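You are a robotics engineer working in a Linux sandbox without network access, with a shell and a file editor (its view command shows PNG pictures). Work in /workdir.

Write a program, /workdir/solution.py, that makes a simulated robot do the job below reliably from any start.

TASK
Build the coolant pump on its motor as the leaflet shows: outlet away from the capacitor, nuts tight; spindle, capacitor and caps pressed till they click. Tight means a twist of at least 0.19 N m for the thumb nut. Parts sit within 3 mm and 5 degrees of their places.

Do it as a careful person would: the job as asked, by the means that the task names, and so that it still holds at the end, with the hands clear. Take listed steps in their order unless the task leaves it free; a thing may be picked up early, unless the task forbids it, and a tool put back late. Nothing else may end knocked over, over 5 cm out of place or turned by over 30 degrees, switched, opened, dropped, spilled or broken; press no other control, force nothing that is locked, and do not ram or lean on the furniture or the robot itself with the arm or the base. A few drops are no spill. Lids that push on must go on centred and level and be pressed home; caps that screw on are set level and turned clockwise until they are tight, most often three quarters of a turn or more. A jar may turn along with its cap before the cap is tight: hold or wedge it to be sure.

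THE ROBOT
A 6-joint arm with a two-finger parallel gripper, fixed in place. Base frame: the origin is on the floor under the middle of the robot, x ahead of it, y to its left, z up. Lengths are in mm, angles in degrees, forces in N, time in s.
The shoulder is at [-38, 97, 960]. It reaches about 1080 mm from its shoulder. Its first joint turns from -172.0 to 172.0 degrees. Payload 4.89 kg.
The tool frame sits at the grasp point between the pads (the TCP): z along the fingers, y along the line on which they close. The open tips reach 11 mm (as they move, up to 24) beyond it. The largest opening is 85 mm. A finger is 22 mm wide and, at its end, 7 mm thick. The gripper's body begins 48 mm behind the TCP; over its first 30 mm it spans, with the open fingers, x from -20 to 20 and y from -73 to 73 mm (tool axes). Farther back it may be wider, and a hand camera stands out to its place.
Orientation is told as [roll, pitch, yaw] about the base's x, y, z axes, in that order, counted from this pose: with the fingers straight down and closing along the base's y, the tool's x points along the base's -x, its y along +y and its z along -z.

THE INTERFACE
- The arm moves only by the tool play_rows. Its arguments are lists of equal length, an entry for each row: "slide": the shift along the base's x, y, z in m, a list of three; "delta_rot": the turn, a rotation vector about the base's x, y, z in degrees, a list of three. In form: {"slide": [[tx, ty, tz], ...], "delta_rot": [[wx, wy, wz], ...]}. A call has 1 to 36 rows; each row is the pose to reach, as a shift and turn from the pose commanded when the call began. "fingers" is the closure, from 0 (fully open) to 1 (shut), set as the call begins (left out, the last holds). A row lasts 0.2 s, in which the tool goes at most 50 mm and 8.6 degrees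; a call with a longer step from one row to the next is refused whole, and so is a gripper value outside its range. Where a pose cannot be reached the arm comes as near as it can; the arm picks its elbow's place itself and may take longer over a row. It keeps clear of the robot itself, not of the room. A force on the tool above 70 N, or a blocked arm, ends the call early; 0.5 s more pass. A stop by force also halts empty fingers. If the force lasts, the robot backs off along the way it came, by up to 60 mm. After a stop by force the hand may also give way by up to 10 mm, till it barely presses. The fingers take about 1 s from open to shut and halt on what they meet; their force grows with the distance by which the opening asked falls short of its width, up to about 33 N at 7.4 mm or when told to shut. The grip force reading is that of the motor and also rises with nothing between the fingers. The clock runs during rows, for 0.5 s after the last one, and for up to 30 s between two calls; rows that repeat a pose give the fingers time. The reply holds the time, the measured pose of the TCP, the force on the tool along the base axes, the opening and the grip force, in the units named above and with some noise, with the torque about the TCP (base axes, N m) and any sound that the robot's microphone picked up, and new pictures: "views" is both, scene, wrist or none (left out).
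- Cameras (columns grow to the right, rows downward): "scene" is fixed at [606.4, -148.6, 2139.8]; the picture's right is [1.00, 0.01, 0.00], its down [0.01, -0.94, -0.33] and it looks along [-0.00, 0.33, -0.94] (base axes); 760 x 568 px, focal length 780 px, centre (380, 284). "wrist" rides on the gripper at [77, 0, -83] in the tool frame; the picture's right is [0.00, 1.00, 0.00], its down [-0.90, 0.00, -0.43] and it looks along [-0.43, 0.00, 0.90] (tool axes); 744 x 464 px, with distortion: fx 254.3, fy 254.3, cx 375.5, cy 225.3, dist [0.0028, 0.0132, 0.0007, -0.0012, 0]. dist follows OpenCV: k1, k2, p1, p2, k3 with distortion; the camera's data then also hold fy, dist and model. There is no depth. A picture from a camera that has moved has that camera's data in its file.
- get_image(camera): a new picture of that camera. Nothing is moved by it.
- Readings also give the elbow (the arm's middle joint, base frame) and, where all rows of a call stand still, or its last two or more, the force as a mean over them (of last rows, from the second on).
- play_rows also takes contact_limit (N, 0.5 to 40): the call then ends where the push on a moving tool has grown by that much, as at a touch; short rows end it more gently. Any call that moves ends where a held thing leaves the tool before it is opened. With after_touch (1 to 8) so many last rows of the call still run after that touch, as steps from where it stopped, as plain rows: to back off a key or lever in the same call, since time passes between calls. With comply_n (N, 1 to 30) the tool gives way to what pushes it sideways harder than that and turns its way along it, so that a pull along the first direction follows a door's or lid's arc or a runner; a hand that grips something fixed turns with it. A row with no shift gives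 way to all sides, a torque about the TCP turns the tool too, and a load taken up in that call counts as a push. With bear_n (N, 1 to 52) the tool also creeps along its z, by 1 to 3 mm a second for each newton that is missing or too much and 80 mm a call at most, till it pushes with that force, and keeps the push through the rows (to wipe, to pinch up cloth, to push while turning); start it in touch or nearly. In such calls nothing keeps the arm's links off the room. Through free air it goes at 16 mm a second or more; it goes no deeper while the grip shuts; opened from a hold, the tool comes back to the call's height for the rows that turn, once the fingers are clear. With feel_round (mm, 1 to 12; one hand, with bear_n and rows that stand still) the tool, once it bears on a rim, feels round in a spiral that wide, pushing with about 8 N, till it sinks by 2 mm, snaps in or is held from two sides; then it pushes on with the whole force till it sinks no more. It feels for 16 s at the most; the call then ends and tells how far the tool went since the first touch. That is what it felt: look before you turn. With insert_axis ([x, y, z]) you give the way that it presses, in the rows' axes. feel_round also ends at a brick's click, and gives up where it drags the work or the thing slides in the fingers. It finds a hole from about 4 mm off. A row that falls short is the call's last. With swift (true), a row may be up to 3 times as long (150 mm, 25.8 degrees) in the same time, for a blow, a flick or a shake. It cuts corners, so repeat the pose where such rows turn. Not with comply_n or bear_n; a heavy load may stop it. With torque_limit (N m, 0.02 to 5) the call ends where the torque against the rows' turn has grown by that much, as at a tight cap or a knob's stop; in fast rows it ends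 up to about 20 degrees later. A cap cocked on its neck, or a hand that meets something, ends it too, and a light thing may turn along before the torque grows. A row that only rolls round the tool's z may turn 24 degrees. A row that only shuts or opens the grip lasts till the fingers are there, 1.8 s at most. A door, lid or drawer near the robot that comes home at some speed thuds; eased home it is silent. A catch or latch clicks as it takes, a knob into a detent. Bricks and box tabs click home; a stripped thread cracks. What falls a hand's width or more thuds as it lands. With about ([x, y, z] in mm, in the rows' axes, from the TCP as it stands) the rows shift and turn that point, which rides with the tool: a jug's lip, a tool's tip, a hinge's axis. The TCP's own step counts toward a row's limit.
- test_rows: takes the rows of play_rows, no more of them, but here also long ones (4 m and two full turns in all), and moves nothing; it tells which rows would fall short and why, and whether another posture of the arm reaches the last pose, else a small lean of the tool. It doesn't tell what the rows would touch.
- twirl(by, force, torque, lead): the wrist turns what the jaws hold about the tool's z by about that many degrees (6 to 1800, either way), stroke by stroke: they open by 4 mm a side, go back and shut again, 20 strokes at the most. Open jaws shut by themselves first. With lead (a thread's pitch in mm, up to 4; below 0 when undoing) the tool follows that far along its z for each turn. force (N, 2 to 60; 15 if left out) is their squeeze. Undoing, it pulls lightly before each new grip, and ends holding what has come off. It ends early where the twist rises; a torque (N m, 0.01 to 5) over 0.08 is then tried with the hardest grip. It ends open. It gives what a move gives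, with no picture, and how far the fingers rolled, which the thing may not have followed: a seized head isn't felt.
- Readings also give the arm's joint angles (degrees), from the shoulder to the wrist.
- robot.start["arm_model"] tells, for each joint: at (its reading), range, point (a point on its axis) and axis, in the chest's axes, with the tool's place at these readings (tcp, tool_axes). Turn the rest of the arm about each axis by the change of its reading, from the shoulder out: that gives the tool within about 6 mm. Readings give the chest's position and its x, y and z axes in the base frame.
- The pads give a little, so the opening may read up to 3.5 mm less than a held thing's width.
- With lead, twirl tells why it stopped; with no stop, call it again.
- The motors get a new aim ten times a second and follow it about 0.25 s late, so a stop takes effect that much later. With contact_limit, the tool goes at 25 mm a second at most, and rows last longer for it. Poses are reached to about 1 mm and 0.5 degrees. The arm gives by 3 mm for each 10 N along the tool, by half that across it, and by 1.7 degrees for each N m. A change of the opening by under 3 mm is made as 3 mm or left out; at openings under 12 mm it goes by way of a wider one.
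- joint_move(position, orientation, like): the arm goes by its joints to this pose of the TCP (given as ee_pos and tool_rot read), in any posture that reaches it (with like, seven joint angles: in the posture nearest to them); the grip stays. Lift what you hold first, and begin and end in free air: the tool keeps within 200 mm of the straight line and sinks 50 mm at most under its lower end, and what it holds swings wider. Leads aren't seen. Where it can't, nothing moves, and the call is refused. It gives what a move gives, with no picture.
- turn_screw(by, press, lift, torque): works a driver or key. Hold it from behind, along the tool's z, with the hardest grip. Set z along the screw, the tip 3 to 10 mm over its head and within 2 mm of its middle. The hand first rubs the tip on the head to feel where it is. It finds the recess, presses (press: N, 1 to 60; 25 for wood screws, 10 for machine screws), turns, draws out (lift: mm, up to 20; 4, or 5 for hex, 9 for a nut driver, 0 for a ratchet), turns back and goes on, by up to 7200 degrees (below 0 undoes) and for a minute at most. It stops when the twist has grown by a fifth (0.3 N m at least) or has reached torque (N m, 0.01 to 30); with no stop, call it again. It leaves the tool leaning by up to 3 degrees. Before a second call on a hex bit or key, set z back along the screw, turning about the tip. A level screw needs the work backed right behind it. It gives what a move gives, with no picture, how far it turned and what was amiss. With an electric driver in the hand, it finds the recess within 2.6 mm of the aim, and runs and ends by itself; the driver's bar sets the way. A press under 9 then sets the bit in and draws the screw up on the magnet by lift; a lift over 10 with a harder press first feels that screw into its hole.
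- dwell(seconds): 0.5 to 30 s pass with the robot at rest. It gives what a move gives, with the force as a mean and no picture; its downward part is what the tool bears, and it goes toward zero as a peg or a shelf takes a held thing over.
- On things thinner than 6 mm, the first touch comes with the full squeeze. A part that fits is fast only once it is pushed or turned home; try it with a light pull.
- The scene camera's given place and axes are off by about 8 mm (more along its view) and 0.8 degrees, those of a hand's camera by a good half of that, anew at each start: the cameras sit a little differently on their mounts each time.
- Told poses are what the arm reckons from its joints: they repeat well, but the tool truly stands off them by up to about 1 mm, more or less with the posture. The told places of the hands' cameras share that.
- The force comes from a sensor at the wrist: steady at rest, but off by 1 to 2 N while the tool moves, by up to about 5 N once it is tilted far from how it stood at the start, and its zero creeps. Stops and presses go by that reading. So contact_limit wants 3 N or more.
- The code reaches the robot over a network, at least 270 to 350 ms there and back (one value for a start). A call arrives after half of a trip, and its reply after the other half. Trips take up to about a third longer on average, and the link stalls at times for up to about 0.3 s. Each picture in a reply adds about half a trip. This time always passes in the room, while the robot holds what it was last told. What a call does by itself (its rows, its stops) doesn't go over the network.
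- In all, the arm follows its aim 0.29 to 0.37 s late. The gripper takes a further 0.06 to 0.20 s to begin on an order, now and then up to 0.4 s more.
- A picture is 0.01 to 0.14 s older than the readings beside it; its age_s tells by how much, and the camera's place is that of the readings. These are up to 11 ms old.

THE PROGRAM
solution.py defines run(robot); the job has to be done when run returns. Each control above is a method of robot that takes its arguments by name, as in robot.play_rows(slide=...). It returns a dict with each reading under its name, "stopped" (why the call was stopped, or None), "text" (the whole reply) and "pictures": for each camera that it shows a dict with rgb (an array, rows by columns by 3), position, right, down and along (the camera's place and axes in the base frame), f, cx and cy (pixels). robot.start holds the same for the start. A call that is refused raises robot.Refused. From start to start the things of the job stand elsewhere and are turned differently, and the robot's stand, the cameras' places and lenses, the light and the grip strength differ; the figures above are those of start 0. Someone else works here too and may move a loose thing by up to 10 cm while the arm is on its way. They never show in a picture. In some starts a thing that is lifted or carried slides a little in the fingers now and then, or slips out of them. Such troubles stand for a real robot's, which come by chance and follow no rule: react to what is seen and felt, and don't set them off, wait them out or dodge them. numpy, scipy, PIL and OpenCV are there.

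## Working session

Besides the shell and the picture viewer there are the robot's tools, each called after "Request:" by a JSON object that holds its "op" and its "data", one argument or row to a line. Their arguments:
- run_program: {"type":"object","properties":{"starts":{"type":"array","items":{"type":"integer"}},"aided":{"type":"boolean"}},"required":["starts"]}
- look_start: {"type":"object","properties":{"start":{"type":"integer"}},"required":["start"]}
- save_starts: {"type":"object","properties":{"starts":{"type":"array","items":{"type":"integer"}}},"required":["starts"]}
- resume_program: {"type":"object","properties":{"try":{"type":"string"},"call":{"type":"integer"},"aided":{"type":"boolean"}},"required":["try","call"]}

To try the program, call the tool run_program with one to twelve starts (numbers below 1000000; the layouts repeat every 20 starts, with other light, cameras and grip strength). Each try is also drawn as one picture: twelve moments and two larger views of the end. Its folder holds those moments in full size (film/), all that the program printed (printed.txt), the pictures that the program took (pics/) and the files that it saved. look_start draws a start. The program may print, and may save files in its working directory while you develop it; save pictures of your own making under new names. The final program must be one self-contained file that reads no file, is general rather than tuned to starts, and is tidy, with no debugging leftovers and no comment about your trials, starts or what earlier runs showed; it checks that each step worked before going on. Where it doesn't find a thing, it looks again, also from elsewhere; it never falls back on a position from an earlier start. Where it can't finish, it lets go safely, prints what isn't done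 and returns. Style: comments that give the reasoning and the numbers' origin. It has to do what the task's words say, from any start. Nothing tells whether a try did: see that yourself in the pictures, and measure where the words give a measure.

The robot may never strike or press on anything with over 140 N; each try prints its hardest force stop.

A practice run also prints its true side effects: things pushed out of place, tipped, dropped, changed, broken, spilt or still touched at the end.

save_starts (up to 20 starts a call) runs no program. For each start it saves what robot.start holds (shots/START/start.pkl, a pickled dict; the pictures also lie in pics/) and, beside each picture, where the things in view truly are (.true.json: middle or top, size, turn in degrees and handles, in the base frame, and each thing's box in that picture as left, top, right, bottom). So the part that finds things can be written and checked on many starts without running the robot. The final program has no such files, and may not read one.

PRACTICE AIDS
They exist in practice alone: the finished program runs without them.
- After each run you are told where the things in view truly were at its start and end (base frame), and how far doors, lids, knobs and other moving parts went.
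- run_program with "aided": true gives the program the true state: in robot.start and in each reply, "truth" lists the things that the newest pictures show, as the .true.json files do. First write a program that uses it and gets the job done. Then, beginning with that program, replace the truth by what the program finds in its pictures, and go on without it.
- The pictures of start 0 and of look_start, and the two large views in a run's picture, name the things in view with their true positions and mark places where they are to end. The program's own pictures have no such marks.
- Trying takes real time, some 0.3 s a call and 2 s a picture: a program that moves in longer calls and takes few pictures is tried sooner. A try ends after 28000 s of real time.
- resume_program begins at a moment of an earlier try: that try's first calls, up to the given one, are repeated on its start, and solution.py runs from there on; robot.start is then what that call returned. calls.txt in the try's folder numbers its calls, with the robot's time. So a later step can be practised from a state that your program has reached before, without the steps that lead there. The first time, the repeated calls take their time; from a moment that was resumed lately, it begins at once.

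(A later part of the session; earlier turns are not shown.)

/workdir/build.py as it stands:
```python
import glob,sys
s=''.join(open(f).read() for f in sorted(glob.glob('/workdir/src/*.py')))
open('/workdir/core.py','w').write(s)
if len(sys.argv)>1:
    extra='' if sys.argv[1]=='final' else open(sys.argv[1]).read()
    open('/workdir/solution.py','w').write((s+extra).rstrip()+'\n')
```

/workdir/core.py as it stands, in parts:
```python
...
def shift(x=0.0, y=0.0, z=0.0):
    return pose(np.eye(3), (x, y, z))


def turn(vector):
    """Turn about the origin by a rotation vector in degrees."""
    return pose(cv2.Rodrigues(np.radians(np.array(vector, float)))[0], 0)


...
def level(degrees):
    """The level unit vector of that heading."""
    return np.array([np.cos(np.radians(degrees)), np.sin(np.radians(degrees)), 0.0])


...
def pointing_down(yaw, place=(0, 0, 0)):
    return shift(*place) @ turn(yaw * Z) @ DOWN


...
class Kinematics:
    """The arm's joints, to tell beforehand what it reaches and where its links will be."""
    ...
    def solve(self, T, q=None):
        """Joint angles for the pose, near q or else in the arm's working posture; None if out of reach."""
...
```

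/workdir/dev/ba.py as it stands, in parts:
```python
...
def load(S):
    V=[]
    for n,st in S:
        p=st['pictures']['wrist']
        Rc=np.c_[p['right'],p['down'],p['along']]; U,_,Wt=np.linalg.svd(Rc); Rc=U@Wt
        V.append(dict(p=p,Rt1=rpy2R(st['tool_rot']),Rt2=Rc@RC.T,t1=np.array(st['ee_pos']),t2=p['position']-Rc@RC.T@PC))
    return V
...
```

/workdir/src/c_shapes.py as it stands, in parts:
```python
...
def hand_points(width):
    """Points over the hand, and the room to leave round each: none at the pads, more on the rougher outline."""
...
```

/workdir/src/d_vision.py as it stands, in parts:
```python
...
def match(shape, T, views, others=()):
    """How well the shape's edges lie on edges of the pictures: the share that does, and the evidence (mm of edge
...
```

```bash
cd /workdir; cat src/e_bench.py src/f_arm.py; cat dev/exp.py
```

```text
# ---------------------------------------------------------------------------
# What stands where on the bench
# ---------------------------------------------------------------------------

PARTS = (CAN, SPINDLE, WASHER, IMPELLER, SEAL, CASING, NUT, CAP, CAPACITOR)
# Directions about 20 degrees apart in which a loose part's axis may point; refine does the rest.
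AXES = [np.sin(np.radians(tilt)) * level(azimuth) + np.cos(np.radians(tilt)) * Z
        for tilt, count in ((0, 1), (180, 1), (90, 24), (28, 9), (53, 14), (73, 16), (107, 16), (127, 14), (152, 9))
        for azimuth in np.arange(count) * 360 / count]


def resting(shape, T, place):
    """The pose with T's orientation whose middle is over that place and whose lowest point is at its height."""
    T = pose(T[:3, :3], 0)
    return moved(T, place - np.r_[apply(T, shape.middle)[:2], apply(T, shape.hull)[:, 2].min()])


def nearest_views(views, place, others, count):
    """The views that see that place from nearest by."""
    probe = place + grid((-8, 8), (-8, 8), (0,))
    good = [view for view in views if view.shows(probe).all() and angle(view.eye - place, Z) < 65
            and not any(other.hides(probe, view.eye).all() for other in others)]
    return sorted(good, key=lambda view: norm(view.eye - place))[:count]


def on_mat(shape, T, views, others):
    """The share of the shape's outline in which the pictures show bare mat."""
    inside = [view.colours[grown(view.outline(shape.solids, T), -1) & view.free(others)] for view in views]
    inside = np.concatenate(inside)
    return float(np.mean(inside == MAT)) if len(inside) and shape is not SEAL else 0.0


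class Bench:
    def __init__(self):
        self.outline = None         # of the mat
        self.pump = self.kit = self.leaflet = None
        self.boards, self.parts = [], []

    @property
    def large(self):
        return [thing for thing in (self.pump, self.leaflet) if thing] + self.boards

    def others(self, *but):
        return [thing for thing in self.large + self.parts if thing not in but]

    def inside(self, xy):
        """How far the point lies inside the edge of the mat."""
        return cv2.pointPolygonTest(self.outline, (float(xy[0]), float(xy[1])), True)

    def heights(self, xy):
        """The heights at which the foot of a part at that place may be; by a board's edge it may lean."""
        gaps = [board.shape.solids[0].distance(apply(inverse(board.pose), [np.r_[xy[:2], BENCH + 5]]))[0]
                for board in self.boards]
        return BENCH + (np.linspace(0, BOARD, 4) if min(gaps, default=99) < 35 else np.zeros(1))

    # -- the large things --

    def find_mat(self, views):
        plan = Plan(views[0].eye, 1200, 8)
        weights = [plan.weight(view, view.free(), BENCH) for view in views]
        mat = sum(w * plan.lay(view, view.colours == MAT, BENCH) for view, w in zip(views, weights))
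        labels, count = ndimage.label(grown(grown(mat > 0.5 * sum(weights) + 1e-3, -1), 2))
        if not count:
            raise Trouble("the bench's mat is not seen")
        sizes = np.bincount(labels.ravel())[1:]
        cells = np.isin(labels, 1 + np.nonzero(sizes > 0.15 * sizes.max())[0])
        self.outline = cv2.convexHull(plan.xy[grown(cells, -1)].astype(np.float32))

    def whole(self):
        """Centre and half width of a square that holds the mat."""
        low, high = self.outline.min(0)[0], self.outline.max(0)[0]
        return (low + high) / 2, float((high - low).max() / 2)

    def find_large(self, shape, views, centre, half, others, yaws=range(0, 360, 4), reach=6):
        """The best fit of a large thing in that square, as (share, pose)."""
        found = sweep(shape, views, [view.free(others) for view in views], centre, half, yaws)
        tried, fits = [], []
        for _, T in found:
            if len(tried) < 5 and all(angle(T[:3, 0], A[:3, 0]) > 30 or norm(T[:3, 3] - A[:3, 3]) > 40 for A in tried):
                tried.append(T)
                near = sorted(views, key=lambda view: norm(view.eye - T[:3, 3]))[:5]
                T = refine(shape, T, near, (6, 6, 0, 0, 0, 3), (reach, 0.7 * reach, 3, 2, 1.5), others=others)
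                fits.append((*match(shape, T, near, others), T))
        share, _, T = max(fits, key=lambda fit: fit[0] * (fit[1] > -np.inf))
        return share, T

    def find_boards(self, views):
        self.boards, self.kit = [], None
        for shape in (KIT_BOARD, BARE_BOARD):
            share, T = self.find_large(shape, views, *self.whole(), self.large)
            if share > 0.3:
                self.boards.append(Thing(shape, T, 1.5))
                self.kit = self.boards[-1] if shape is KIT_BOARD else self.kit

    def find_leaflet(self, views, base):
        """Its foot is the one long straight border of the mat that is left, away from the bench's own edges."""
        centre, half = self.whole()
        plan = Plan(centre, half, 8)
        inner = np.array([self.inside(xy) > 40 for xy in plan.xy.reshape(-1, 2)])
        corners = cv2.convexHull(plan.xy.reshape(-1, 2)[inner].astype(np.float32))[:, 0]
        rim = np.vstack([np.linspace(a, b, 40) for a, b in zip(corners, np.roll(corners, 1, 0))])
        masks = []
        for view in views:
            P = np.c_[rim, np.full(len(rim), BENCH)]
            P = np.vstack([P, np.c_[plan.xy.reshape(-1, 2)[inner], np.full(inner.sum(), BENCH)]])
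            P = P[apply(inverse(view.camera), P)[:, 2] > 50]
            mask = cv2.fillConvexPoly(np.zeros(view.lens.frame.shape, np.uint8),
                                      cv2.convexHull(view.project(P).astype(np.int32)), 1) > 0
            masks.append(mask & view.free(self.large))
        facing = heading(centre - base[:2]) - 90
        _, T = sweep(LEAFLET, views, masks, centre, half, facing + span(60, 1.5))[0]
        self.leaflet = Thing(LEAFLET, refine(LEAFLET, T, views, (0, 4, 0, 0, 0, 1), frame=T[:3, :3]), 4.0)

    # -- the loose parts --

    def fit(self, shape, T, views, others, reach=4):
        """Refine a loose part's pose; gives it as a thing that knows how well it fits."""
        T = refine(shape, T, views, (4, 4, 4, 10, 10, 10), (reach, 3, 2, 1.5, 1.5), others=others)
        if shape in (WASHER, SEAL) and lean(T) > 90:        # these are the same both ways up
            T = T @ shift(z=shape.height) @ turn(180 * X)
        thing = Thing(shape, T, 1.0 if norm(views[0].eye - T[:3, 3]) < 250 and len(views) > 1 else 3.0)
        thing.share, thing.evidence = match(shape, T, views, others)
        thing.evidence -= 4 * shape.radius * len(views) * on_mat(shape, T, views, others)
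        return thing

    def identify(self, shapes, xy, views, others, half=14):
        """Which of the shapes lies there, and how? None if none of them fits."""
        views = nearest_views(views, np.r_[xy[:2], BENCH + 18], others, 3)
        if not views:
            return None
        others = [other for other in others if any(other.may_hide(np.r_[xy[:2], BENCH], 80, v.eye) for v in views)]
        step = norm(views[0].eye[2] - BENCH) / 170          # about a pixel and a half
        shifts = grid(span(half, step), span(half, step), self.heights(xy) - BENCH)
        place, found = np.r_[xy[:2], BENCH], []
        for shape in shapes:
            turns = [along(axis, 0) for axis in AXES] if shape.is_round else [turn(a * Z) for a in range(0, 360, 8)]
            poses = [resting(shape, T, place) for T in turns]
            best = search(shape, poses, shifts, views[:2], others)[:10]
            best = search(shape, [T for _, T in best], grid(span(3 * step, step), span(3 * step, step), (-2, 0, 2)),
                          views, others)
            found += [self.fit(shape, T, views, others) for _, T in best[:4]]
        thing = max(found, key=lambda thing: thing.evidence)
        return thing if thing.share > 0.35 and thing.evidence > 0 else None

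    def unexplained(self, views, plan):
        """For each cell, whether most views show something on it that is not known, and the votes for its colour."""
        votes, total = np.zeros((5, plan.count, plan.count)), 1e-3
        raised = np.zeros((plan.count, plan.count), bool)
        cells = np.c_[plan.xy.reshape(-1, 2), np.full(plan.count ** 2, BENCH + 5)]
        for board in self.boards:
            raised |= (distance_to(board.shape.solids[:1], board.pose, cells) < 0).reshape(raised.shape)
        for view in views:
            free = view.free([thing for thing in self.others() if thing not in self.boards])
            colours = view.colours.copy()
            for board in self.boards:
                free &= ~grown(view.outline(board.shape.solids[1:], board.pose), 3)
                # On a grey board, a grey part shows only by its edges.
                face = view.outline([Box(board.shape.solids[0].low + BOARD * Z, board.shape.solids[0].high)], board.pose)
                edgy = grown(grown((view.edge_maps.max(0) > 130) & grown(face, -5), 4), -5)
                colours[grown(view.outline(board.shape.solids[:1], board.pose), 3) & (colours == GREY) & ~edgy] = MAT
            for z, cells in ((BENCH + 2, ~raised), (BENCH + BOARD + 2, raised)):
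                weight = plan.weight(view, free, z) * cells
                total = total + weight
                votes += [weight * plan.lay(view, colours == k, z) for k in range(5)]
        return votes[1:].sum(0) > 0.7 * total, votes

    def find_parts(self, views, centre, half):
        """Add whatever else lies in that square. What fits no part is kept as something to stay clear of."""
        plan = Plan(centre, half, 2.0)
        marked, votes = self.unexplained(views, plan)
        on_bench = cv2.fillConvexPoly(np.zeros(marked.shape, np.uint8),
                                      ((self.outline - plan.corner) / plan.cell).astype(np.int32), 1)
        marked &= grown(on_bench, -4)
        cells = np.c_[plan.xy.reshape(-1, 2), np.full(marked.size, BENCH + 5)]
        for thing in self.large:
            if thing not in self.boards:
                marked &= (thing.distance(cells) > 4).reshape(marked.shape)
        for _ in range(40):
            labels, count = ndimage.label(marked, np.ones((3, 3)))
            sizes = np.bincount(labels.ravel(), minlength=2)[1:] * plan.cell ** 2
            if sizes.max() < 50:
                break
            blob = labels == 1 + sizes.argmax()
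            depth = ndimage.distance_transform_edt(blob) * plan.cell
            colour = 1 + int(votes[1:, blob & (depth >= 0.5 * depth.max())].sum(1).argmax())
            thickest = plan.xy[np.unravel_index(depth.argmax(), depth.shape)]
            around = np.linalg.norm(plan.xy - thickest, axis=2)
            middle = plan.xy[blob & (around < (22 if colour == YELLOW else 62))].mean(0)
            shapes = self.suspects(colour, sizes.max(), depth.max())
            thing = self.identify(shapes, middle, views, self.others()) if shapes else None
            if thing:
                self.parts.append(thing)
                for z in (0, 10, 20, 30):
                    marked &= (thing.distance(cells + z * Z) > 6).reshape(marked.shape)
                marked &= around > 5
            else:
                if depth.max() > 9:
                    (x, y), radius = cv2.minEnclosingCircle(plan.xy[blob & (around < 4 * depth.max())].astype("f4"))
                    self.parts.append(Thing(Shape("something", [Ring(radius, 0, min(2 * radius, 65))]), shift(x, y, BENCH)))
                marked &= ~(blob & (around < max(4 * depth.max(), 30)))

    @staticmethod
    def suspects(colour, area, thickness):
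        """The parts that a patch of that colour, area and half width can be."""
        if thickness > 55:
            return []
        if colour == RED:
            return [WASHER, SEAL]
        if colour == YELLOW:
            return [NUT, CAP] + [CAN] * bool(area > 800)
        if area > 2800:
            return [CASING, IMPELLER, CAPACITOR]
        return [IMPELLER, CAPACITOR] if thickness > 5 else [SPINDLE]


# ---------------------------------------------------------------------------
# The arm
# ---------------------------------------------------------------------------

DOWN = np.diag([-1.0, 1.0, -1.0, 1.0])      # the tool's axes at roll, pitch and yaw 0
OPEN = 85.0


class Trouble(Exception):
    """A step did not work; it may be tried again."""


def pointing_down(yaw, place=(0, 0, 0)):
    return shift(*place) @ turn(yaw * Z) @ DOWN


def lean_and_yaw(T):
    """Splits the tool's orientation into a lean (a level rotation vector) after a yaw."""
    swing = unit(np.cross(-Z, T[:3, 2])) * angle(-Z, T[:3, 2])
    return swing, heading(-(turn(-swing) @ T)[:3, 0])


class Kinematics:
    """The arm's joints, to tell beforehand what it reaches and where its links will be."""

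    def __init__(self, start):
        model = start["arm_model"]
        chest = pose(np.array(start["chest axes"]).T, start["chest position"])
        self.real = [i for i, axis in enumerate(model["axis"]) if norm(axis) > 0.5]
        self.points = apply(chest, model["point"])[self.real]
        self.axes = unit(np.array(model["axis"])[self.real] @ chest[:3, :3].T)
        self.zero = np.array(model["at"], float)[self.real]
        self.tool = chest @ pose(np.array(model["tool_axes"]).T, model["tcp"])
        # The model is good to 6 mm, which a nearly straight elbow turns into 14 degrees.
        self.limits = np.array(model["range"], float)[self.real] + (4, -4)
        self.limits[2, 0] = 15.0

    def forward(self, q):
        T, points, axes = np.eye(4), [], []
        for point, axis, change in zip(self.points, self.axes, q - self.zero):
            points.append(T[:3, :3] @ point + T[:3, 3])
            axes.append(T[:3, :3] @ axis)
            step = turn(axis * change)
            step[:3, 3] = point - step[:3, :3] @ point
            T = T @ step
        return T @ self.tool, np.array(points), np.array(axes)

    def solve(self, T, q=None):
        """Joint angles for the pose, near q or else in the arm's working posture; None if out of reach."""
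        free = q is None
        if free:
            first = self.zero[0] + wrap(heading(T[:3, 3] - self.points[0]) - heading(self.tool[:3, 3] - self.points[0]))
            q = np.array([first, 30.0, 80.0, 110.0, 90.0, wrap(first - lean_and_yaw(T)[1])])
        for _ in range(25):
            now, points, axes = self.forward(q)
            error = np.r_[T[:3, 3] - now[:3, 3], 300 * cv2.Rodrigues(T[:3, :3] @ now[:3, :3].T)[0].ravel()]
            if norm(error) < 0.3:
                q = np.r_[q[:5], wrap(q[5]) if free else q[5]]
                return q if np.all((q >= self.limits[:, 0]) & (q <= self.limits[:, 1])) else None
            J = np.c_[np.cross(axes, now[:3, 3] - points), 300 * axes].T
            step = np.degrees(np.linalg.solve(J.T @ J + 25 * np.eye(6), J.T @ error))
            q = q + step * min(1.0, 25 / np.abs(step).max())
        return None

    def links(self, q):
        """Centres and radii of balls that hold the forearm, the three wrist joints and the gripper's base."""
        T, points, _ = self.forward(q)
        base, wrist = apply(T, [(0, 0, -112), (0, 0, -242)])
        chain = [(base, wrist, 42, 1.2), (wrist, points[4], 50, 1.25), (points[4], points[3], 50, 1.2),
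                 (points[3], points[2], 52, 0.8)]
        balls = [(a + k * (b - a), radius) for a, b, radius, beyond in chain for k in np.linspace(0, beyond, 8)]
        return np.array([c for c, _ in balls]), np.array([r for _, r in balls], float)


import sys; sys.path.insert(0,'/workdir')
from core import *
import pickle
np.set_printoptions(precision=2,suppress=True,linewidth=160)
def meas(r): return shift(*r['ee_pos'])@pose(Rotation.from_euler('xyz',r['tool_rot'],degrees=True).as_matrix(),0)@DOWN
class Dev:
    def __init__(s,robot):
        s.robot=robot; s.last=robot.start; s.aim=meas(s.last); s.shots=[]
    @property
    def T(s): return meas(s.last)
    def rows(s,Ts,name=None,**kw):
        A=s.aim
        s.last=r=s.robot.play_rows(slide=[((T[:3,3]-A[:3,3])/1000).tolist() for T in Ts],delta_rot=[turn_between(A,T).tolist() for T in Ts],**(dict(views='wrist') if name else {}),**kw)
        s.aim=Ts[-1]
        if r['stopped'] or 'out of reach' in r['text'] or 'bear_n' in kw or 'comply_n' in kw: s.aim=s.T; print('>>',r['stopped'],'|',r['text'])
        if name: s.shots.append((name,r))
        return r
    def go(s,T,name=None,step=40,hold=2,**kw):
        A=s.aim; w=turn_between(A,T); d=T[:3,3]-A[:3,3]
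        n=int(max(1,np.ceil(norm(d)/step),np.ceil(norm(w)/8)))
        return s.rows([blend(A,T,k/n) for k in range(1,n+1)]+[T]*hold,name,**kw)
    def err(s): return np.r_[s.T[:3,3]-s.aim[:3,3],turn_between(s.aim,s.T)]
    def save(s): pickle.dump(s.shots,open('shots.pkl','wb'))
SKIP=('t:','ee_pos','tool_rot','wrist_f','mean f','moment','gripper_w','finger_f','joint','elbow','chest')
def brief(r,tag=''): print(tag,'t',r['t'],r['ee_pos'],'F',r.get('mean force',r['wrist_force']),'w',r['gripper_width'],r['finger_force'],[l[:150] for l in r['text'].split('\n') if not l.startswith(SKIP)])
def _rows(s,Ts,name=None,**kw):
    A=s.aim
    s.last=r=s.robot.play_rows(slide=[((T[:3,3]-A[:3,3])/1000).tolist() for T in Ts],delta_rot=[turn_between(A,T).tolist() for T in Ts],**(dict(views='wrist') if name else {}),**kw)
    s.aim=Ts[-1]
    if r['stopped'] or 'out of reach' in r['text'] or 'bear_n' in kw or 'comply_n' in kw: s.aim=s.T
    if name: s.shots.append((name,r))
    return r
Dev.rows=_rows
MOUNT0=np.array([[0.006641798584811967, -0.9071770401591099, -0.42069668921886627, 77.06508959771408], [0.9999650246375029, 0.008163801609884589, -0.0018170979591539923, -0.5436836245299141], [0.005082913856982566, -0.4206699064010057, 0.9071995336392603, -78.54483882355771], [0.0, 0.0, 0.0, 1.0]])
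M0=shift(593.68,382.39,740.09)@turn(-45.12*Z)
def lens0():
    l=Lens(pickle.load(open('/workdir/shots/0/start.pkl','rb'))['pictures']['wrist']); l.mount=MOUNT0.copy(); return l
def opening(w): return float(np.clip(1-w/85,0,1))
def hop(d,T,z=1010,name=None,**kw):
    A=d.aim; d.go(moved(A,(0,0,max(0,z-A[2,3]))),hold=0); d.go(moved(T,(0,0,max(0,z-T[2,3]))),hold=0,**kw); return d.go(T,name)
def locate(d,lens,shape,C,yaw,up=50,spread=(5,5,3,1,1,0)):
    V=[]; c=apply(C,shape.middle)
    for i,p in enumerate(((50,55,up),(50,-55,up),(0,0,up))):
        T=pointing_down(yaw,c)@shift(-p[0],-p[1],-p[2]-shape.height/2); V.append(View(d.go(T,shape.name) if i else hop(d,T,name=shape.name,fingers=0.0),lens))
    C=refine(shape,C,V,spread,reaches=(6,4,3,2,1.5,1.5)); print(shape.name,C[:3,3],round(lean(C),2),np.array(match(shape,C,V))); return C
def pick(d,shape,C,yaw,tips=None,close=1.0,room=14):
    G=pointing_down(yaw,C[:3,3]+(0,0,(shape.tips if tips is None else tips)+fingertip(shape.grip)))
    d.go(moved(G,(0,0,30)),fingers=opening(shape.grip+room),hold=4)
    brief(d.go(G,step=10),'at'); brief(d.rows([G]*4,'gripped '+shape.name,fingers=close),'grip')
    grip=inverse(d.T)@C; print('grip',grip[:3,3])
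    brief(d.go(moved(G,(0,0,40)),step=10),'lift'); return grip[:3,3]
def sync(d): d.aim=d.T
def truth(r,n): return [(t['centre'],t['yaw'],t['tilt']) for t in r['truth'] if n in t['name']]
```

```bash
cd /workdir; cat dev/survey_test.py dev/tools.py; head -60 all_truth.txt; cat solution.py | tail -60; ls runs
```

```text
from dev.tools import *
import glob,json,time
np.set_printoptions(precision=1,suppress=True,linewidth=160)
NAMES={'magnet can':CAN,'ceramic spindle':SPINDLE,'thrust washer':WASHER,'magnet impeller':IMPELLER,'casing seal':SEAL,'pump casing':CASING,'thumb nut':NUT,'port cap':CAP,'motor capacitor':CAPACITOR}
def compare(parts,th,skip=(SPINDLE,WASHER,SEAL)):
    out=[]; used=set()
    for t in th:
        sh=NAMES.get(t['name'])
        if sh is None: continue
        mid=lambda p: apply(p.pose,p.shape.middle+((17.5,0,0) if p.shape is CASING else 0))
        p=min(parts,key=lambda p:norm(mid(p)[:2]-t['centre'][:2])); d=norm(mid(p)-t['centre'])
        if d>20:
            if sh not in skip: out.append(f"MISSING {t['name']} {t['centre']} {t['tilt']}")
            continue
        used.add(id(p))
        if p.shape is not sh or d>3 or abs(lean(p.pose)-t['tilt'])>8: out.append(f"{t['name']} {t['centre']} tilt {t['tilt']} -> {p.shape.name} d={d:.1f} lean {lean(p.pose):.0f} share {p.share:.2f} ev {p.evidence:.0f}")
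    out+=[f"extra {p.shape.name} {p.middle} r={p.shape.radius:.0f} {p.share:.2f} {p.evidence:.0f}" for p in parts if id(p) not in used]
    return out
def topdown(V,b,label=''):
    plan=Plan((500,450),650,2.6); best=0; col=0
    W=[plan.weight(v,v.free(),745)**4 for v in V]; im=(sum(plan.lay(v,v.image,745)*w[...,None] for v,w in zip(V,W))/(sum(W)+1e-12)[...,None])[:,:,::-1].clip(0,255).astype('u1').copy()
    px=lambda P:((P[:,:2]-plan.corner)/plan.cell).round().astype('i4')
    cv2.polylines(im,[px(b.outline[:,0])],True,(255,255,0),1)
    for t in b.others():
        for s in t.shape.solids[:3]: cv2.polylines(im,[cv2.convexHull(px(apply(t.pose,s.corners())))],True,(255,0,255) if t.shape.name!='something' else (0,0,255),1)
    im=im[::-1].copy(); cv2.putText(im,str(label),(3,14),0,.5,(0,0,255),1); return im
if __name__=='__main__':
    ims=[]
    for f in sorted(glob.glob('runs/005_start2*/shots.pkl')):
        n=int(f[14:16])
        if sys.argv[1:] and str(n) not in sys.argv[1:]: continue
        S=pickle.load(open(f,'rb')); lens=Lens(S[0][1]['pictures']['wrist']); V=[View(r,lens) for n_,r in S[1:]]
        lens.balance(V); t=time.time(); b=Bench(); b.find_mat(V)
        share,T=b.find_large(MOTOR,V,*b.whole(),[])
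        T=refine(MOTOR,T,V,(8,8,2,.5,.5,3),reaches=(6,5,4,3,2,1.5),calibrate=True); b.pump=Thing(MOTOR,T,1); t1=time.time()-t
        b.find_boards(V); t2=time.time()-t; b.find_leaflet(V,np.array([60,0])); t3=time.time()-t; b.find_parts(V,*b.whole())
        th=json.load(open(f'shots/{n}/pics/000_scene.true.json'))['things']
        print(n,np.array([t1,t2,t3,time.time()-t]),'share',round(share,2),len(b.boards)); print('\n'.join('    '+x for x in compare(b.parts,th)))
        ims.append(topdown(V,b,n))
    sheet(ims,cols=3)
import sys,pickle; sys.path.insert(0,'/workdir')
from core import *
def crop(v,c,rad,size=380,models=(),gamma=1,label='',rgb=None):
    d=np.array(c)-v.eye; z=unit(d); x=v.camera[:3,0]; x=-unit(x-z*(z@x)); y=np.cross(z,x)
    k=rad/norm(d)/(size/2); g=(np.arange(size)-size/2)*k
    r=z+g[None,:,None]*x+g[:,None,None]*y
    uv=v.project(v.eye+r*100).astype('f4')
    im=cv2.remap(v.image if rgb is None else rgb,uv[...,0],uv[...,1],cv2.INTER_CUBIC)[:,:,::-1]
    im=(255*(np.clip(im,0,255)/255.)**gamma).astype('u1').copy()
    for solids,T in models:
        P,_=visible_edges(solids,T,v,1.5); W=apply(T,P)-v.eye
        for a,b in zip(W@x/(W@z)/k+size/2,W@y/(W@z)/k+size/2): cv2.circle(im,(int(round(a*8)),int(round(b*8))),8,(255,0,255),-1,cv2.LINE_AA,3)
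    cv2.putText(im,str(label),(3,14),0,.45,(0,0,255),1); return im
def sheet(ims,name='/workdir/v/a.png',cols=4):
    ims=list(ims)
    while len(ims)%cols: ims.append(ims[0]*0)
    cv2.imwrite(name,np.vstack([np.hstack(ims[i:i+cols]) for i in range(0,len(ims),cols)]))
def fitdims(make,dims,T,views,free,posefree=(0,1,2,5),reaches=(6,4,3,2,1.5,1.5,1.5),lens=None,pitch=1.5,verbose=True):
    """offline: fit dims + pose (+mount)"""
    dims=dict(dims)
    for reach in reaches:
        n=len(free)+len(posefree)+(6 if lens else 0); H=np.eye(n)*.05; g=np.zeros(n); tot=[]
        for v in views:
            def pts(dm):
                eye=apply(inverse(T),v.eye); base=make(dims); cur=make(dm); out=[]
                for s0,s1 in zip(base,cur):
                    for a,b in zip(s0.edges(eye,pitch),s1.edges(eye,pitch)): out.append(b if len(a[0])==len(b[0]) else a)
                return np.vstack([p for p,_ in out]),np.vstack([t for _,t in out])
            P,Tn=pts(dims); W=apply(T,P); keep=v.shows(W)&~hidden_by(make(dims),T,W,v.eye)
            if keep.sum()<5: continue
            uv=v.project(W[keep]); nr=unit(v.project(apply(T,P+.1*Tn)[keep])-uv)[:,::-1]*(1,-1)
            off,st=find_edges(v,uv,nr,reach); J=[];e=1e-3
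            for k in free:
                J.append(((v.project(apply(T,pts({**dims,k:dims[k]+e})[0][keep]))-uv)*nr).sum(1)/e)
            def D(k):
                x=np.zeros(6);x[k]=e; return shift(*x[:3])@turn(x[3:])
            for k in posefree: J.append(((v.project(apply(T@D(k),P[keep]))-uv)*nr).sum(1)/e)
            if lens:
                for k in range(6): J.append(((lens.pixels(apply(inverse(v.camera@D(k)),W[keep]))-uv)*nr).sum(1)/e)
            J=np.array(J).T; w=st/(1+(off/(reach*.4))**2); H+=J.T@(J*w[:,None]); g+=J.T@(w*off); tot.append((np.average(np.abs(off),weights=w+1e-9).round(2),(st*np.exp(-off**2/2)).mean().round(2)))
        x=np.linalg.solve(H,g)
        for k,d in zip(free,x): dims[k]+=d
        y=np.zeros(6); y[list(posefree)]=x[len(free):len(free)+len(posefree)]; T=T@shift(*y[:3])@turn(y[3:])
        if lens: lens.mount=lens.mount@shift(*x[-6:-3])@turn(x[-3:])
    if verbose: print({k:round(float(dims[k]),2) for k in free},T[:3,3].round(2),round(heading(T[:3,0]),2),round(lean(T),2),[(float(a),float(b)) for a,b in tot])
    return dims,T
def mount(x): return shift(*x[:3])@pose(turn(x[3:])[:3,:3]@NOMINAL_MOUNT[:3,:3],NOMINAL_MOUNT[:3,3])
def unmount(M): return np.r_[M[:3,3]-NOMINAL_MOUNT[:3,3],turn_between(NOMINAL_MOUNT,M)].round(2)
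--- 0 [236.6, 368.4, 1035.0] [0.0, 0.0, 0.0] [-0.0, 0.1, 960.0] [ 606.4 -148.6 2139.8] 254.3 (464, 744, 3) (568, 760, 3)
   pump motor [582.0, 394.0, 816.0] [185.0, 150.0, 153.0] -45.0 0 [740.0, 893.0] 
   magnet can [450.0, 734.0, 760.0] [58.0, 58.0, 40.0] -134.0 0 [740.0, 780.0] 
   thrust washer [371.0, 475.0, 761.0] [18.0, 18.0, 3.0] -38.0 0 [760.0, 763.0] 
   magnet impeller [521.0, 524.0, 758.0] [42.0, 42.0, 36.0] -145.0 0 [740.0, 776.0] 
   thrust washer [323.0, 512.0, 761.0] [18.0, 18.0, 3.0] -38.0 0 [760.0, 763.0] 
   casing seal [371.0, 646.0, 762.0] [58.0, 58.0, 4.0] -38.0 0 [760.0, 763.0] 
   pump casing [927.0, 164.0, 787.0] [125.0, 90.0, 74.0] 47.0 0 [750.0, 824.0] 
   ceramic spindle [407.0, 522.0, 782.0] [11.0, 11.0, 57.0] -38.0 0 [754.0, 811.0] 
   thumb nut [804.0, 344.0, 752.0] [25.0, 25.0, 15.0] -142.0 90 [737.0, 767.0] 
   thumb nut [453.0, 264.0, 747.0] [25.0, 25.0, 15.0] -2.0 0 [740.0, 755.0] 
   thumb nut [694.0, 33.0, 747.0] [25.0, 25.0, 15.0] -13.0 0 [740.0, 755.0] 
   thumb nut [734.0, 430.0, 747.0] [25.0, 25.0, 15.0] 30.0 0 [740.0, 755.0] 
   port cap [818.0, 49.0, 754.0] [28.0, 28.0, 16.0] -108.0 33 [737.0, 772.0] 
   port cap [605.0, 236.0, 748.0] [28.0, 28.0, 16.0] -39.0 0 [740.0, 756.0] 
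   motor capacitor [193.0, 552.0, 752.0] [25.0, 25.0, 58.0] -81.0 90 [740.0, 765.0] 
   parts board [369.0, 571.0, 761.0] [200.0, 220.0, 42.0] -38.0 0 [740.0, 782.0] 
--- 1 [426.1, 226.9, 1120.1] [0.0, -0.1, 0.0] [0.1, -0.0, 960.0] [ 102.8  293.3 1804.4] 254.3 (464, 744, 3) (568, 760, 3)
   pump motor [518.0, 434.0, 816.0] [185.0, 150.0, 153.0] 54.0 0 [740.0, 893.0] 
   magnet can [129.0, 619.0, 760.0] [58.0, 58.0, 40.0] -46.0 0 [740.0, 780.0] 
   thrust washer [258.0, 470.0, 761.0] [18.0, 18.0, 3.0] -45.0 0 [760.0, 763.0] 
   magnet impeller [225.0, 370.0, 758.0] [42.0, 42.0, 36.0] -87.0 0 [740.0, 776.0] 
   thrust washer [216.0, 513.0, 761.0] [18.0, 18.0, 3.0] -45.0 0 [760.0, 763.0] 
   casing seal [279.0, 640.0, 762.0] [58.0, 58.0, 4.0] -45.0 0 [760.0, 763.0] 
   pump casing [449.0, 218.0, 781.0] [125.0, 90.0, 74.0] 171.0 10 [734.0, 828.0] 
   ceramic spindle [301.0, 513.0, 782.0] [11.0, 11.0, 57.0] -45.0 0 [754.0, 811.0] 
   thumb nut [321.0, 378.0, 747.0] [25.0, 25.0, 15.0] 81.0 0 [740.0, 755.0] 
   thumb nut [597.0, 144.0, 757.0] [25.0, 25.0, 15.0] 88.0 0 [750.0, 765.0] 
   thumb nut [779.0, 348.0, 747.0] [25.0, 25.0, 15.0] 36.0 0 [740.0, 755.0] 
   thumb nut [262.0, 316.0, 747.0] [25.0, 25.0, 15.0] -18.0 0 [740.0, 755.0] 
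   port cap [688.0, 381.0, 748.0] [28.0, 28.0, 16.0] 76.0 180 [740.0, 756.0] 
   port cap [375.0, 351.0, 748.0] [28.0, 28.0, 16.0] 177.0 0 [740.0, 756.0] 
   motor capacitor [408.0, 624.0, 752.0] [25.0, 25.0, 58.0] -45.0 90 [740.0, 765.0] 
   parts board [642.0, 183.0, 748.0] [220.0, 240.0, 17.0] -49.0 0 [740.0, 757.0] 
--- 2 [255.4, 559.4, 1092.5] [0.0, 0.0, 0.1] [0.0, -0.1, 960.1] [-341.7  599.9 1418.2] 254.3 (464, 744, 3) (568, 760, 3)
   pump motor [330.0, 437.0, 816.0] [185.0, 150.0, 153.0] 168.0 0 [740.0, 893.0] 
   magnet can [544.0, 518.0, 760.0] [58.0, 58.0, 40.0] 140.0 0 [740.0, 780.0] 
   thrust washer [221.0, 609.0, 761.0] [18.0, 18.0, 3.0] -42.0 0 [760.0, 763.0] 
   magnet impeller [432.0, 671.0, 758.0] [42.0, 42.0, 36.0] -167.0 0 [740.0, 776.0] 
   thrust washer [177.0, 649.0, 761.0] [18.0, 18.0, 3.0] -42.0 0 [760.0, 763.0] 
   casing seal [234.0, 779.0, 762.0] [58.0, 58.0, 4.0] -42.0 0 [760.0, 763.0] 
   pump casing [655.0, 335.0, 787.0] [125.0, 90.0, 74.0] -61.0 0 [750.0, 824.0] 
   ceramic spindle [261.0, 653.0, 782.0] [11.0, 11.0, 57.0] -42.0 0 [754.0, 811.0] 
   thumb nut [598.0, 266.0, 757.0] [25.0, 25.0, 15.0] -115.0 0 [750.0, 765.0] 
   thumb nut [535.0, 211.0, 757.0] [25.0, 25.0, 15.0] 104.0 0 [750.0, 765.0] 
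   thumb nut [659.0, 192.0, 757.0] [25.0, 25.0, 15.0] 21.0 0 [750.0, 765.0] 
   thumb nut [452.0, 566.0, 747.0] [25.0, 25.0, 15.0] -31.0 0 [740.0, 755.0] 
   port cap [617.0, 154.0, 758.0] [28.0, 28.0, 16.0] -141.0 0 [750.0, 766.0] 
   port cap [382.0, 279.0, 748.0] [28.0, 28.0, 16.0] -39.0 0 [740.0, 756.0] 
   motor capacitor [100.0, 622.0, 752.0] [25.0, 25.0, 58.0] -82.0 90 [736.0, 768.0] 
   parts board [227.0, 705.0, 761.0] [200.0, 220.0, 42.0] -42.0 0 [740.0, 782.0] 
--- 3 [627.0, 78.1, 1097.6] [0.0, 0.0, 0.0] [0.0, 0.1, 960.0] [-185.6  477.6 1525. ] 254.3 (464, 744, 3) (568, 760, 3)
   pump motor [485.0, 357.0, 816.0] [185.0, 150.0, 153.0] 50.0 0 [740.0, 893.0] 
   magnet can [216.0, 535.0, 760.0] [58.0, 58.0, 40.0] 147.0 0 [740.0, 780.0] 
   thrust washer [324.0, 593.0, 761.0] [18.0, 18.0, 3.0] -35.0 0 [760.0, 763.0] 
   magnet impeller [616.0, 566.0, 758.0] [42.0, 42.0, 36.0] 103.0 0 [740.0, 776.0] 
   thrust washer [275.0, 627.0, 761.0] [18.0, 18.0, 3.0] -35.0 0 [760.0, 763.0] 
   casing seal [317.0, 763.0, 762.0] [58.0, 58.0, 4.0] -35.0 0 [760.0, 763.0] 
   pump casing [762.0, 368.0, 787.0] [125.0, 90.0, 74.0] -139.0 0 [750.0, 824.0] 
   ceramic spindle [359.0, 641.0, 782.0] [11.0, 11.0, 57.0] -35.0 0 [754.0, 811.0] 
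import sys; sys.path.insert(0,'/workdir')
from dev.exp import *
def run(robot):
    d=Dev(robot); lens=lens0(); M=moved(M0,(-.5,0,0)); brief(d.last)
    s=apply(M,np.r_[STUDS[1],144]); G=pointing_down(15,s+(0,0,5+fingertip(25)))
    d.go(G,step=10); d.rows([G]*4,fingers=1.0); r=d.rows([G]*4); print(r['moment'],r['wrist_force'])
    for k in list(range(2,30,3))+list(range(30,160,10)):
        r=d.go(G@turn(k*Z),hold=3,**({'name':'x'} if k%30==0 else {})); print(k,r['moment'],r['tool_rot'],r['stopped'],[l for l in r['text'].split('\n') if 'heard' in l],truth(r,'nut')[-1:] if k%30==0 else '')
    d.save()
002_start0
003_start0
004_start5
005_start20
005_start21
005_start22
005_start23
005_start24
005_start25
005_start26
005_start27
005_start28
005_start29
007_start0
008_start0
009_start0
010_start0
011_start0
012_start0
013_start0
014_start0
015_start0
016_start0
017_start0
018_start0
019_start0
```

View /workdir/start0/pics/000_scene.png

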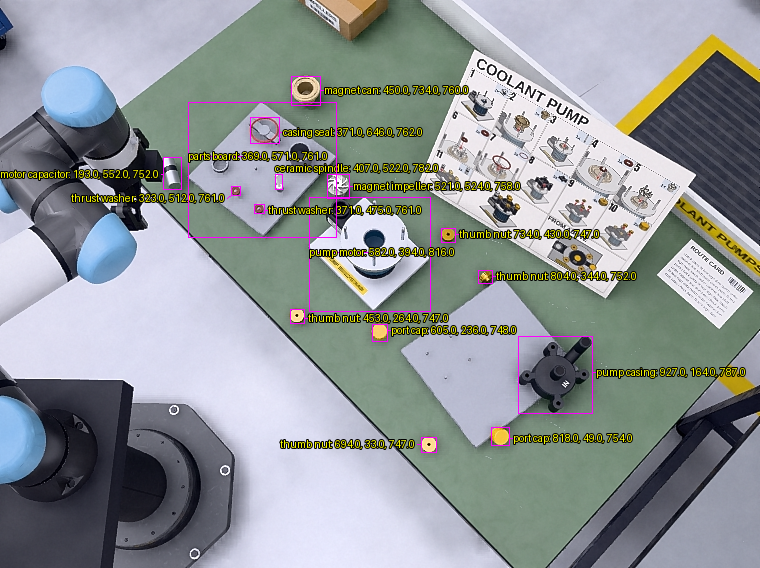

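View /workdir/start0/pics/000_wrist.png

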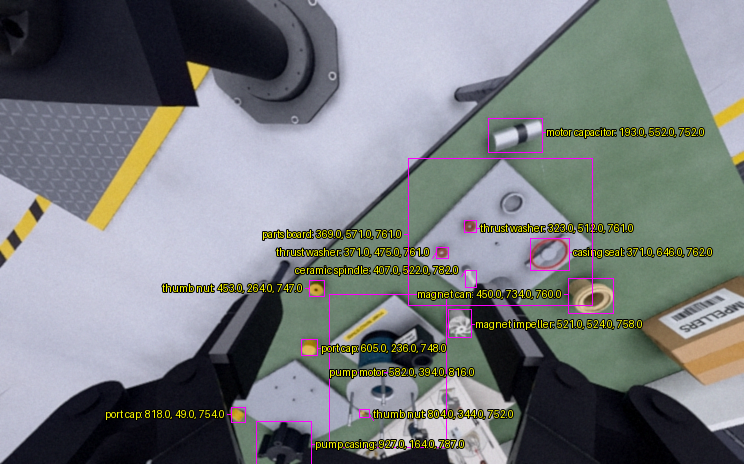

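```bash
cd /workdir; python3 build.py; cat > dev/t0.py <<'E'
from dev.tools import *
import time
S=pickle.load(open('shots/0/start.pkl','rb')); K=Kinematics(S)
print(K.points,K.limits,S['joint angles'],K.real)
for z in (760,850,950,1000,1050,1100):
    out=[]
    for tilt in (0,20,45,-45):
        ok=[r for r in range(200,1200,10) if K.solve(shift(*(K.points[0]*(1,1,0)+r*level(40)+z*Z))@turn(-tilt*level(130))@pointing_down(40)) is not None]
        out.append((tilt,min(ok),max(ok)))
    print(z,out)
t=time.time(); [K.solve(pointing_down(10,(500,300,800))) for _ in range(100)]; print(time.time()-t, len(hand_points(40)[0]))
E
python3 -m dev.t0; grep -h -o "stopped[^|]*" runs/01*/printed.txt | sort | uniq -c | sort -rn | head; grep -h ">>" runs/0*/printed.txt | cut -c1-100| sort | uniq -c | sort -rn | head; cat runs/017_start0/printed.txt | cut -c1-330 | head -30; tail -3 runs/017_start0/calls.txt | cut -c1-200; ls -la --time-style=full-iso runs/017_start0 | head
```

```text
[[ 6.0000000e+01  1.1200000e-01  9.6000000e+02]
 [-3.8019440e+01  9.7292400e+01  9.6000000e+02]
 [-1.0887700e+01 -6.1402180e+01  1.3746000e+03]
 [ 2.5645842e+02  2.0805130e+02  1.2768000e+03]
 [ 1.6624052e+02  2.9753326e+02  1.2768000e+03]
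 [ 2.3662632e+02  3.6854734e+02  1.1768000e+03]] [[-166.  166.]
 [ -91.  108.]
 [  15.  160.]
 [ -62.  269.]
 [-166.  166.]
 [-171.  171.]] [45.2, -12.7, 0.0, 117.2, 104.4, 90.0, 45.2] [0, 1, 3, 4, 5, 6]
760 [(0, 280, 910), (20, 360, 990), (45, 410, 1050), (-45, 200, 710)]
850 [(0, 210, 900), (20, 340, 990), (45, 440, 1060), (-45, 200, 700)]
950 [(0, 200, 880), (20, 220, 970), (45, 400, 1050), (-45, 200, 680)]
1000 [(0, 200, 860), (20, 220, 960), (45, 310, 1050), (-45, 200, 670)]
1050 [(0, 200, 840), (20, 220, 940), (45, 310, 1030), (-45, 200, 650)]
1100 [(0, 200, 820), (20, 220, 920), (45, 310, 1020), (-45, 200, 620)]
0.06098222732543945 1880
     11 stopped in row 3: the held thing left the tool; the commanded pose is now the measured one']
      4 stopped: the jaws are shut, and hold nothing 
      3 stopped in row 4: the held thing left the tool; the commanded pose is now the measured one']
      2 stopped: the twist at the wrist rose to the torque asked for 
      2 stopped in row 8: the force on the tool changed by as much as was asked; the commanded pose now lies on the row's line, as far along as the tool got"]
      2 stopped in row 31: the force on the tool changed by as much as was asked; the commanded pose now lies on the row's line, as far along as the tool got"]
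      1 stopped in row 5: the force on the tool changed by as much as was asked; the commanded pose now lies on the row's line, as far along as the tool got"]
      1 stopped in row 23: the force on the tool changed by as much as was asked; the commanded pose now lies on the row's line, as far along as the tool got"]
      1 stopped in row 12: the force on the tool changed by as much as was asked; the commanded pose now lies on the row's line, as far along as the tool got"]
      1 >> stopped in row 21: the force on the tool changed by as much as was asked; the commanded pose now 
      1 >> stopped in row 18: the force on the tool changed by as much as was asked; the commanded pose now 
      1 >> stopped in row 16: the force on the tool changed by as much as was asked; the commanded pose now 
      1 >> None | t: 128.0
 t 342.1 [593.9, 382.9, 914.7] F [-0.8, 1.2, -1.0] w 20.3 33.2 ["stopped in row 31: the force on the tool changed by as much as was asked; the commanded pose now lies on the row's line, as far along as the tool got"]
thumb nut [453.3  264.15 739.6 ] 0.21 [ 0.49 39.83]
at t 360.8 [453.1, 263.5, 770.1] F [-0.29, 0.15, -0.53] w 38.8 0.1 []
grip t 363.3 [453.1, 263.5, 770.1] F [-0.39, 0.05, -0.45] w 0.0 26.6 []
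grip [-0.5   0.52 30.5 ]
lift t 365.6 [452.7, 263.4, 809.7] F [-0.86, 0.7, -0.54] w 0.0 26.4 []
-0.12000000000000455 [-0.39 -0.17  0.21  0.    0.1  -0.18]
 t 375.3 [642.7, 381.4, 917.0] F [-0.6, 0.6, 0.2] w 0.0 26.9 ["stopped in row 12: the force on the tool changed by as much as was asked; the commanded pose now lies on the row's line, as far along as the tool got"]
rest [-0.49 -0.37  2.41] [([804.0, 344.0, 752.0], -142.0, 90), ([538.0, 250.0, 747.0], -7.0, 0), ([694.0, 33.0, 747.0], -13.0, 0), ([734.0, 430.0, 747.0], 30.0, 0)]
t: 377.9
ee_pos: [642.7, 381.4, 917.0]
tool_rot: [0.0, 0.1, -0.3]
wrist_force: [-0.9, 0.5, -0.2]
mean force: [-0.77, 0.54, -0.11]
moment: [-0.06, -0.14, 0.02]
gripper_width: 0.0
finger_force: 26.9
joint angles: [22.1, 32.2, 0.0, 82.1, 114.1, 90.0, 22.4]
elbow: [267.1, 92.1, 1320.1]
chest position: [-0.0, 0.1, 960.0]
chest axes: [[1.0, 0.0, 0.0], [0.0, 1.0, 0.0], [0.0, 0.0, 1.0]]
fingers rolled: 0.0
strokes: 0
stopped: the jaws are shut, and hold nothing 
rest [-0.49 -0.37  2.41]
[([804.0, 344.0, 752.0], -142.0, 90), ([538.0, 250.0, 747.0], -7.0, 0), ([694.0, 33.0, 747.0], -13.0, 0), ([734.0, 430.0, 747.0], 30.0, 0)]
t: 381.9
ee_pos: [642.7, 381.4, 917.0]
tool_rot: [0.0, 0.1, -0.3]
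wrist_force: [-0.6, 0.7, -0.1]
196 612.2 s twirl
197 613.5 s play_rows
198 615.4 s play_rows
total 23736
drwxr-xr-x  4 agent agent     4096 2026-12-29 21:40:48.460071345 +0000 .
drwxr-xr-x 28 agent agent     4096 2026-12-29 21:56:41.468111542 +0000 ..
-rw-r--r--  1 agent agent     4172 1970-01-01 00:00:00.000000000 +0000 calls.txt
drwxr-xr-x  2 agent agent     4096 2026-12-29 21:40:48.452071345 +0000 film
-rw-r--r--  1 agent agent  1396631 1970-01-01 00:00:00.000000000 +0000 film.png
drwxr-xr-x  2 agent agent     4096 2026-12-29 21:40:33.586142138 +0000 pics
-rw-r--r--  1 agent agent     6629 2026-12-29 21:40:32.364070666 +0000 printed.txt
-rw-r--r--  1 agent agent 22869620 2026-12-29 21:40:33.608070719 +0000 shots.pkl
-rw-r--r--  1 agent agent     1028 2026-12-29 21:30:18.765405494 +0000 solution.py
```

```bash
cd /workdir; python3 - <<'E'
import re
import numpy as np
cur=None
for l in open('all_truth.txt'):
    if l.startswith('---'): cur=l.split()[1]; continue
    m=re.match(r'\s+([a-z ]+) \[([^\]]*)\] \[([^\]]*)\] (\S+) (\S+)',l)
    c=np.array(eval(m[2])); 
    if float(m[5])>3 and 'capac' not in m[1] or np.hypot(c[0]-60,c[1])>820: print(cur,m[1],c,'r',round(np.hypot(c[0]-60,c[1])),'tilt',m[5])
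E
```

```text
0 magnet can [450. 734. 760.] r 831 tilt 0
0 pump casing [927. 164. 787.] r 882 tilt 0
0 thumb nut [804. 344. 752.] r 820 tilt 90
0 port cap [818.  49. 754.] r 760 tilt 33
1 pump casing [449. 218. 781.] r 446 tilt 10
1 port cap [688. 381. 748.] r 735 tilt 180
3 thumb nut [860. 345. 752.] r 871 tilt 54
3 thumb nut [850. 225. 751.] r 821 tilt 55
4 magnet impeller [282. 816. 758.] r 846 tilt 0
4 pump casing [758. 258. 784.] r 744 tilt 9
4 port cap [557. 344. 748.] r 604 tilt 180
5 magnet can [113. 450. 763.] r 453 tilt 69
5 port cap [705.  14. 754.] r 645 tilt 28
6 pump casing [829. 307. 787.] r 828 tilt 0
6 thumb nut [764. 455. 747.] r 838 tilt 0
6 port cap [636. 229. 754.] r 620 tilt 33
7 magnet impeller [647. 617. 758.] r 852 tilt 0
7 casing seal [360. 777. 762.] r 833 tilt 0
7 thumb nut [869. 264. 747.] r 851 tilt 180
8 magnet impeller [215. 545. 758.] r 567 tilt 76
8 pump casing [807.  55. 783.] r 749 tilt 8
8 thumb nut [806. 396. 747.] r 845 tilt 0
8 port cap [700.  -4. 754.] r 640 tilt 32
9 magnet can [479. 706. 763.] r 821 tilt 68
9 thumb nut [847. 309. 757.] r 845 tilt 0
9 port cap [722. 157. 753.] r 680 tilt 26
9 motor capacitor [272. 829. 752.] r 856 tilt 90
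10 motor capacitor [330. 853. 753.] r 895 tilt 90
13 pump casing [704. -50. 781.] r 646 tilt 9
14 thumb nut [578.  10. 751.] r 518 tilt 55
14 port cap [511. 245. 754.] r 513 tilt 31
14 port cap [645. 338. 753.] r 676 tilt 26
15 pump casing [840. 297. 787.] r 835 tilt 0
15 thumb nut [660. 305. 758.] r 673 tilt 8
16 magnet can [375. 858. 760.] r 914 tilt 0
16 casing seal [403. 764. 762.] r 837 tilt 0
16 pump casing [871. 191. 777.] r 833 tilt 0
16 port cap [725. 552. 748.] r 864 tilt 0
18 magnet impeller [345. 770. 758.] r 821 tilt 0
18 pump casing [856. 234. 787.] r 830 tilt 0
18 port cap [763. 436. 748.] r 827 tilt 0
```

```bash
cd /workdir; ls; ls src dev
```

```text
__pycache__
all_truth.txt
build.py
core.py
dev
pics
runs
shots
solution.py
src
start0
t0.py
t1.py
v
dev:
__pycache__
ba.py
exp.py
s0.pkl
survey_test.py
t0.py
tools.py

src:
a_head.py
b_geom.py
c_shapes.py
d_vision.py
e_bench.py
f_arm.py
```

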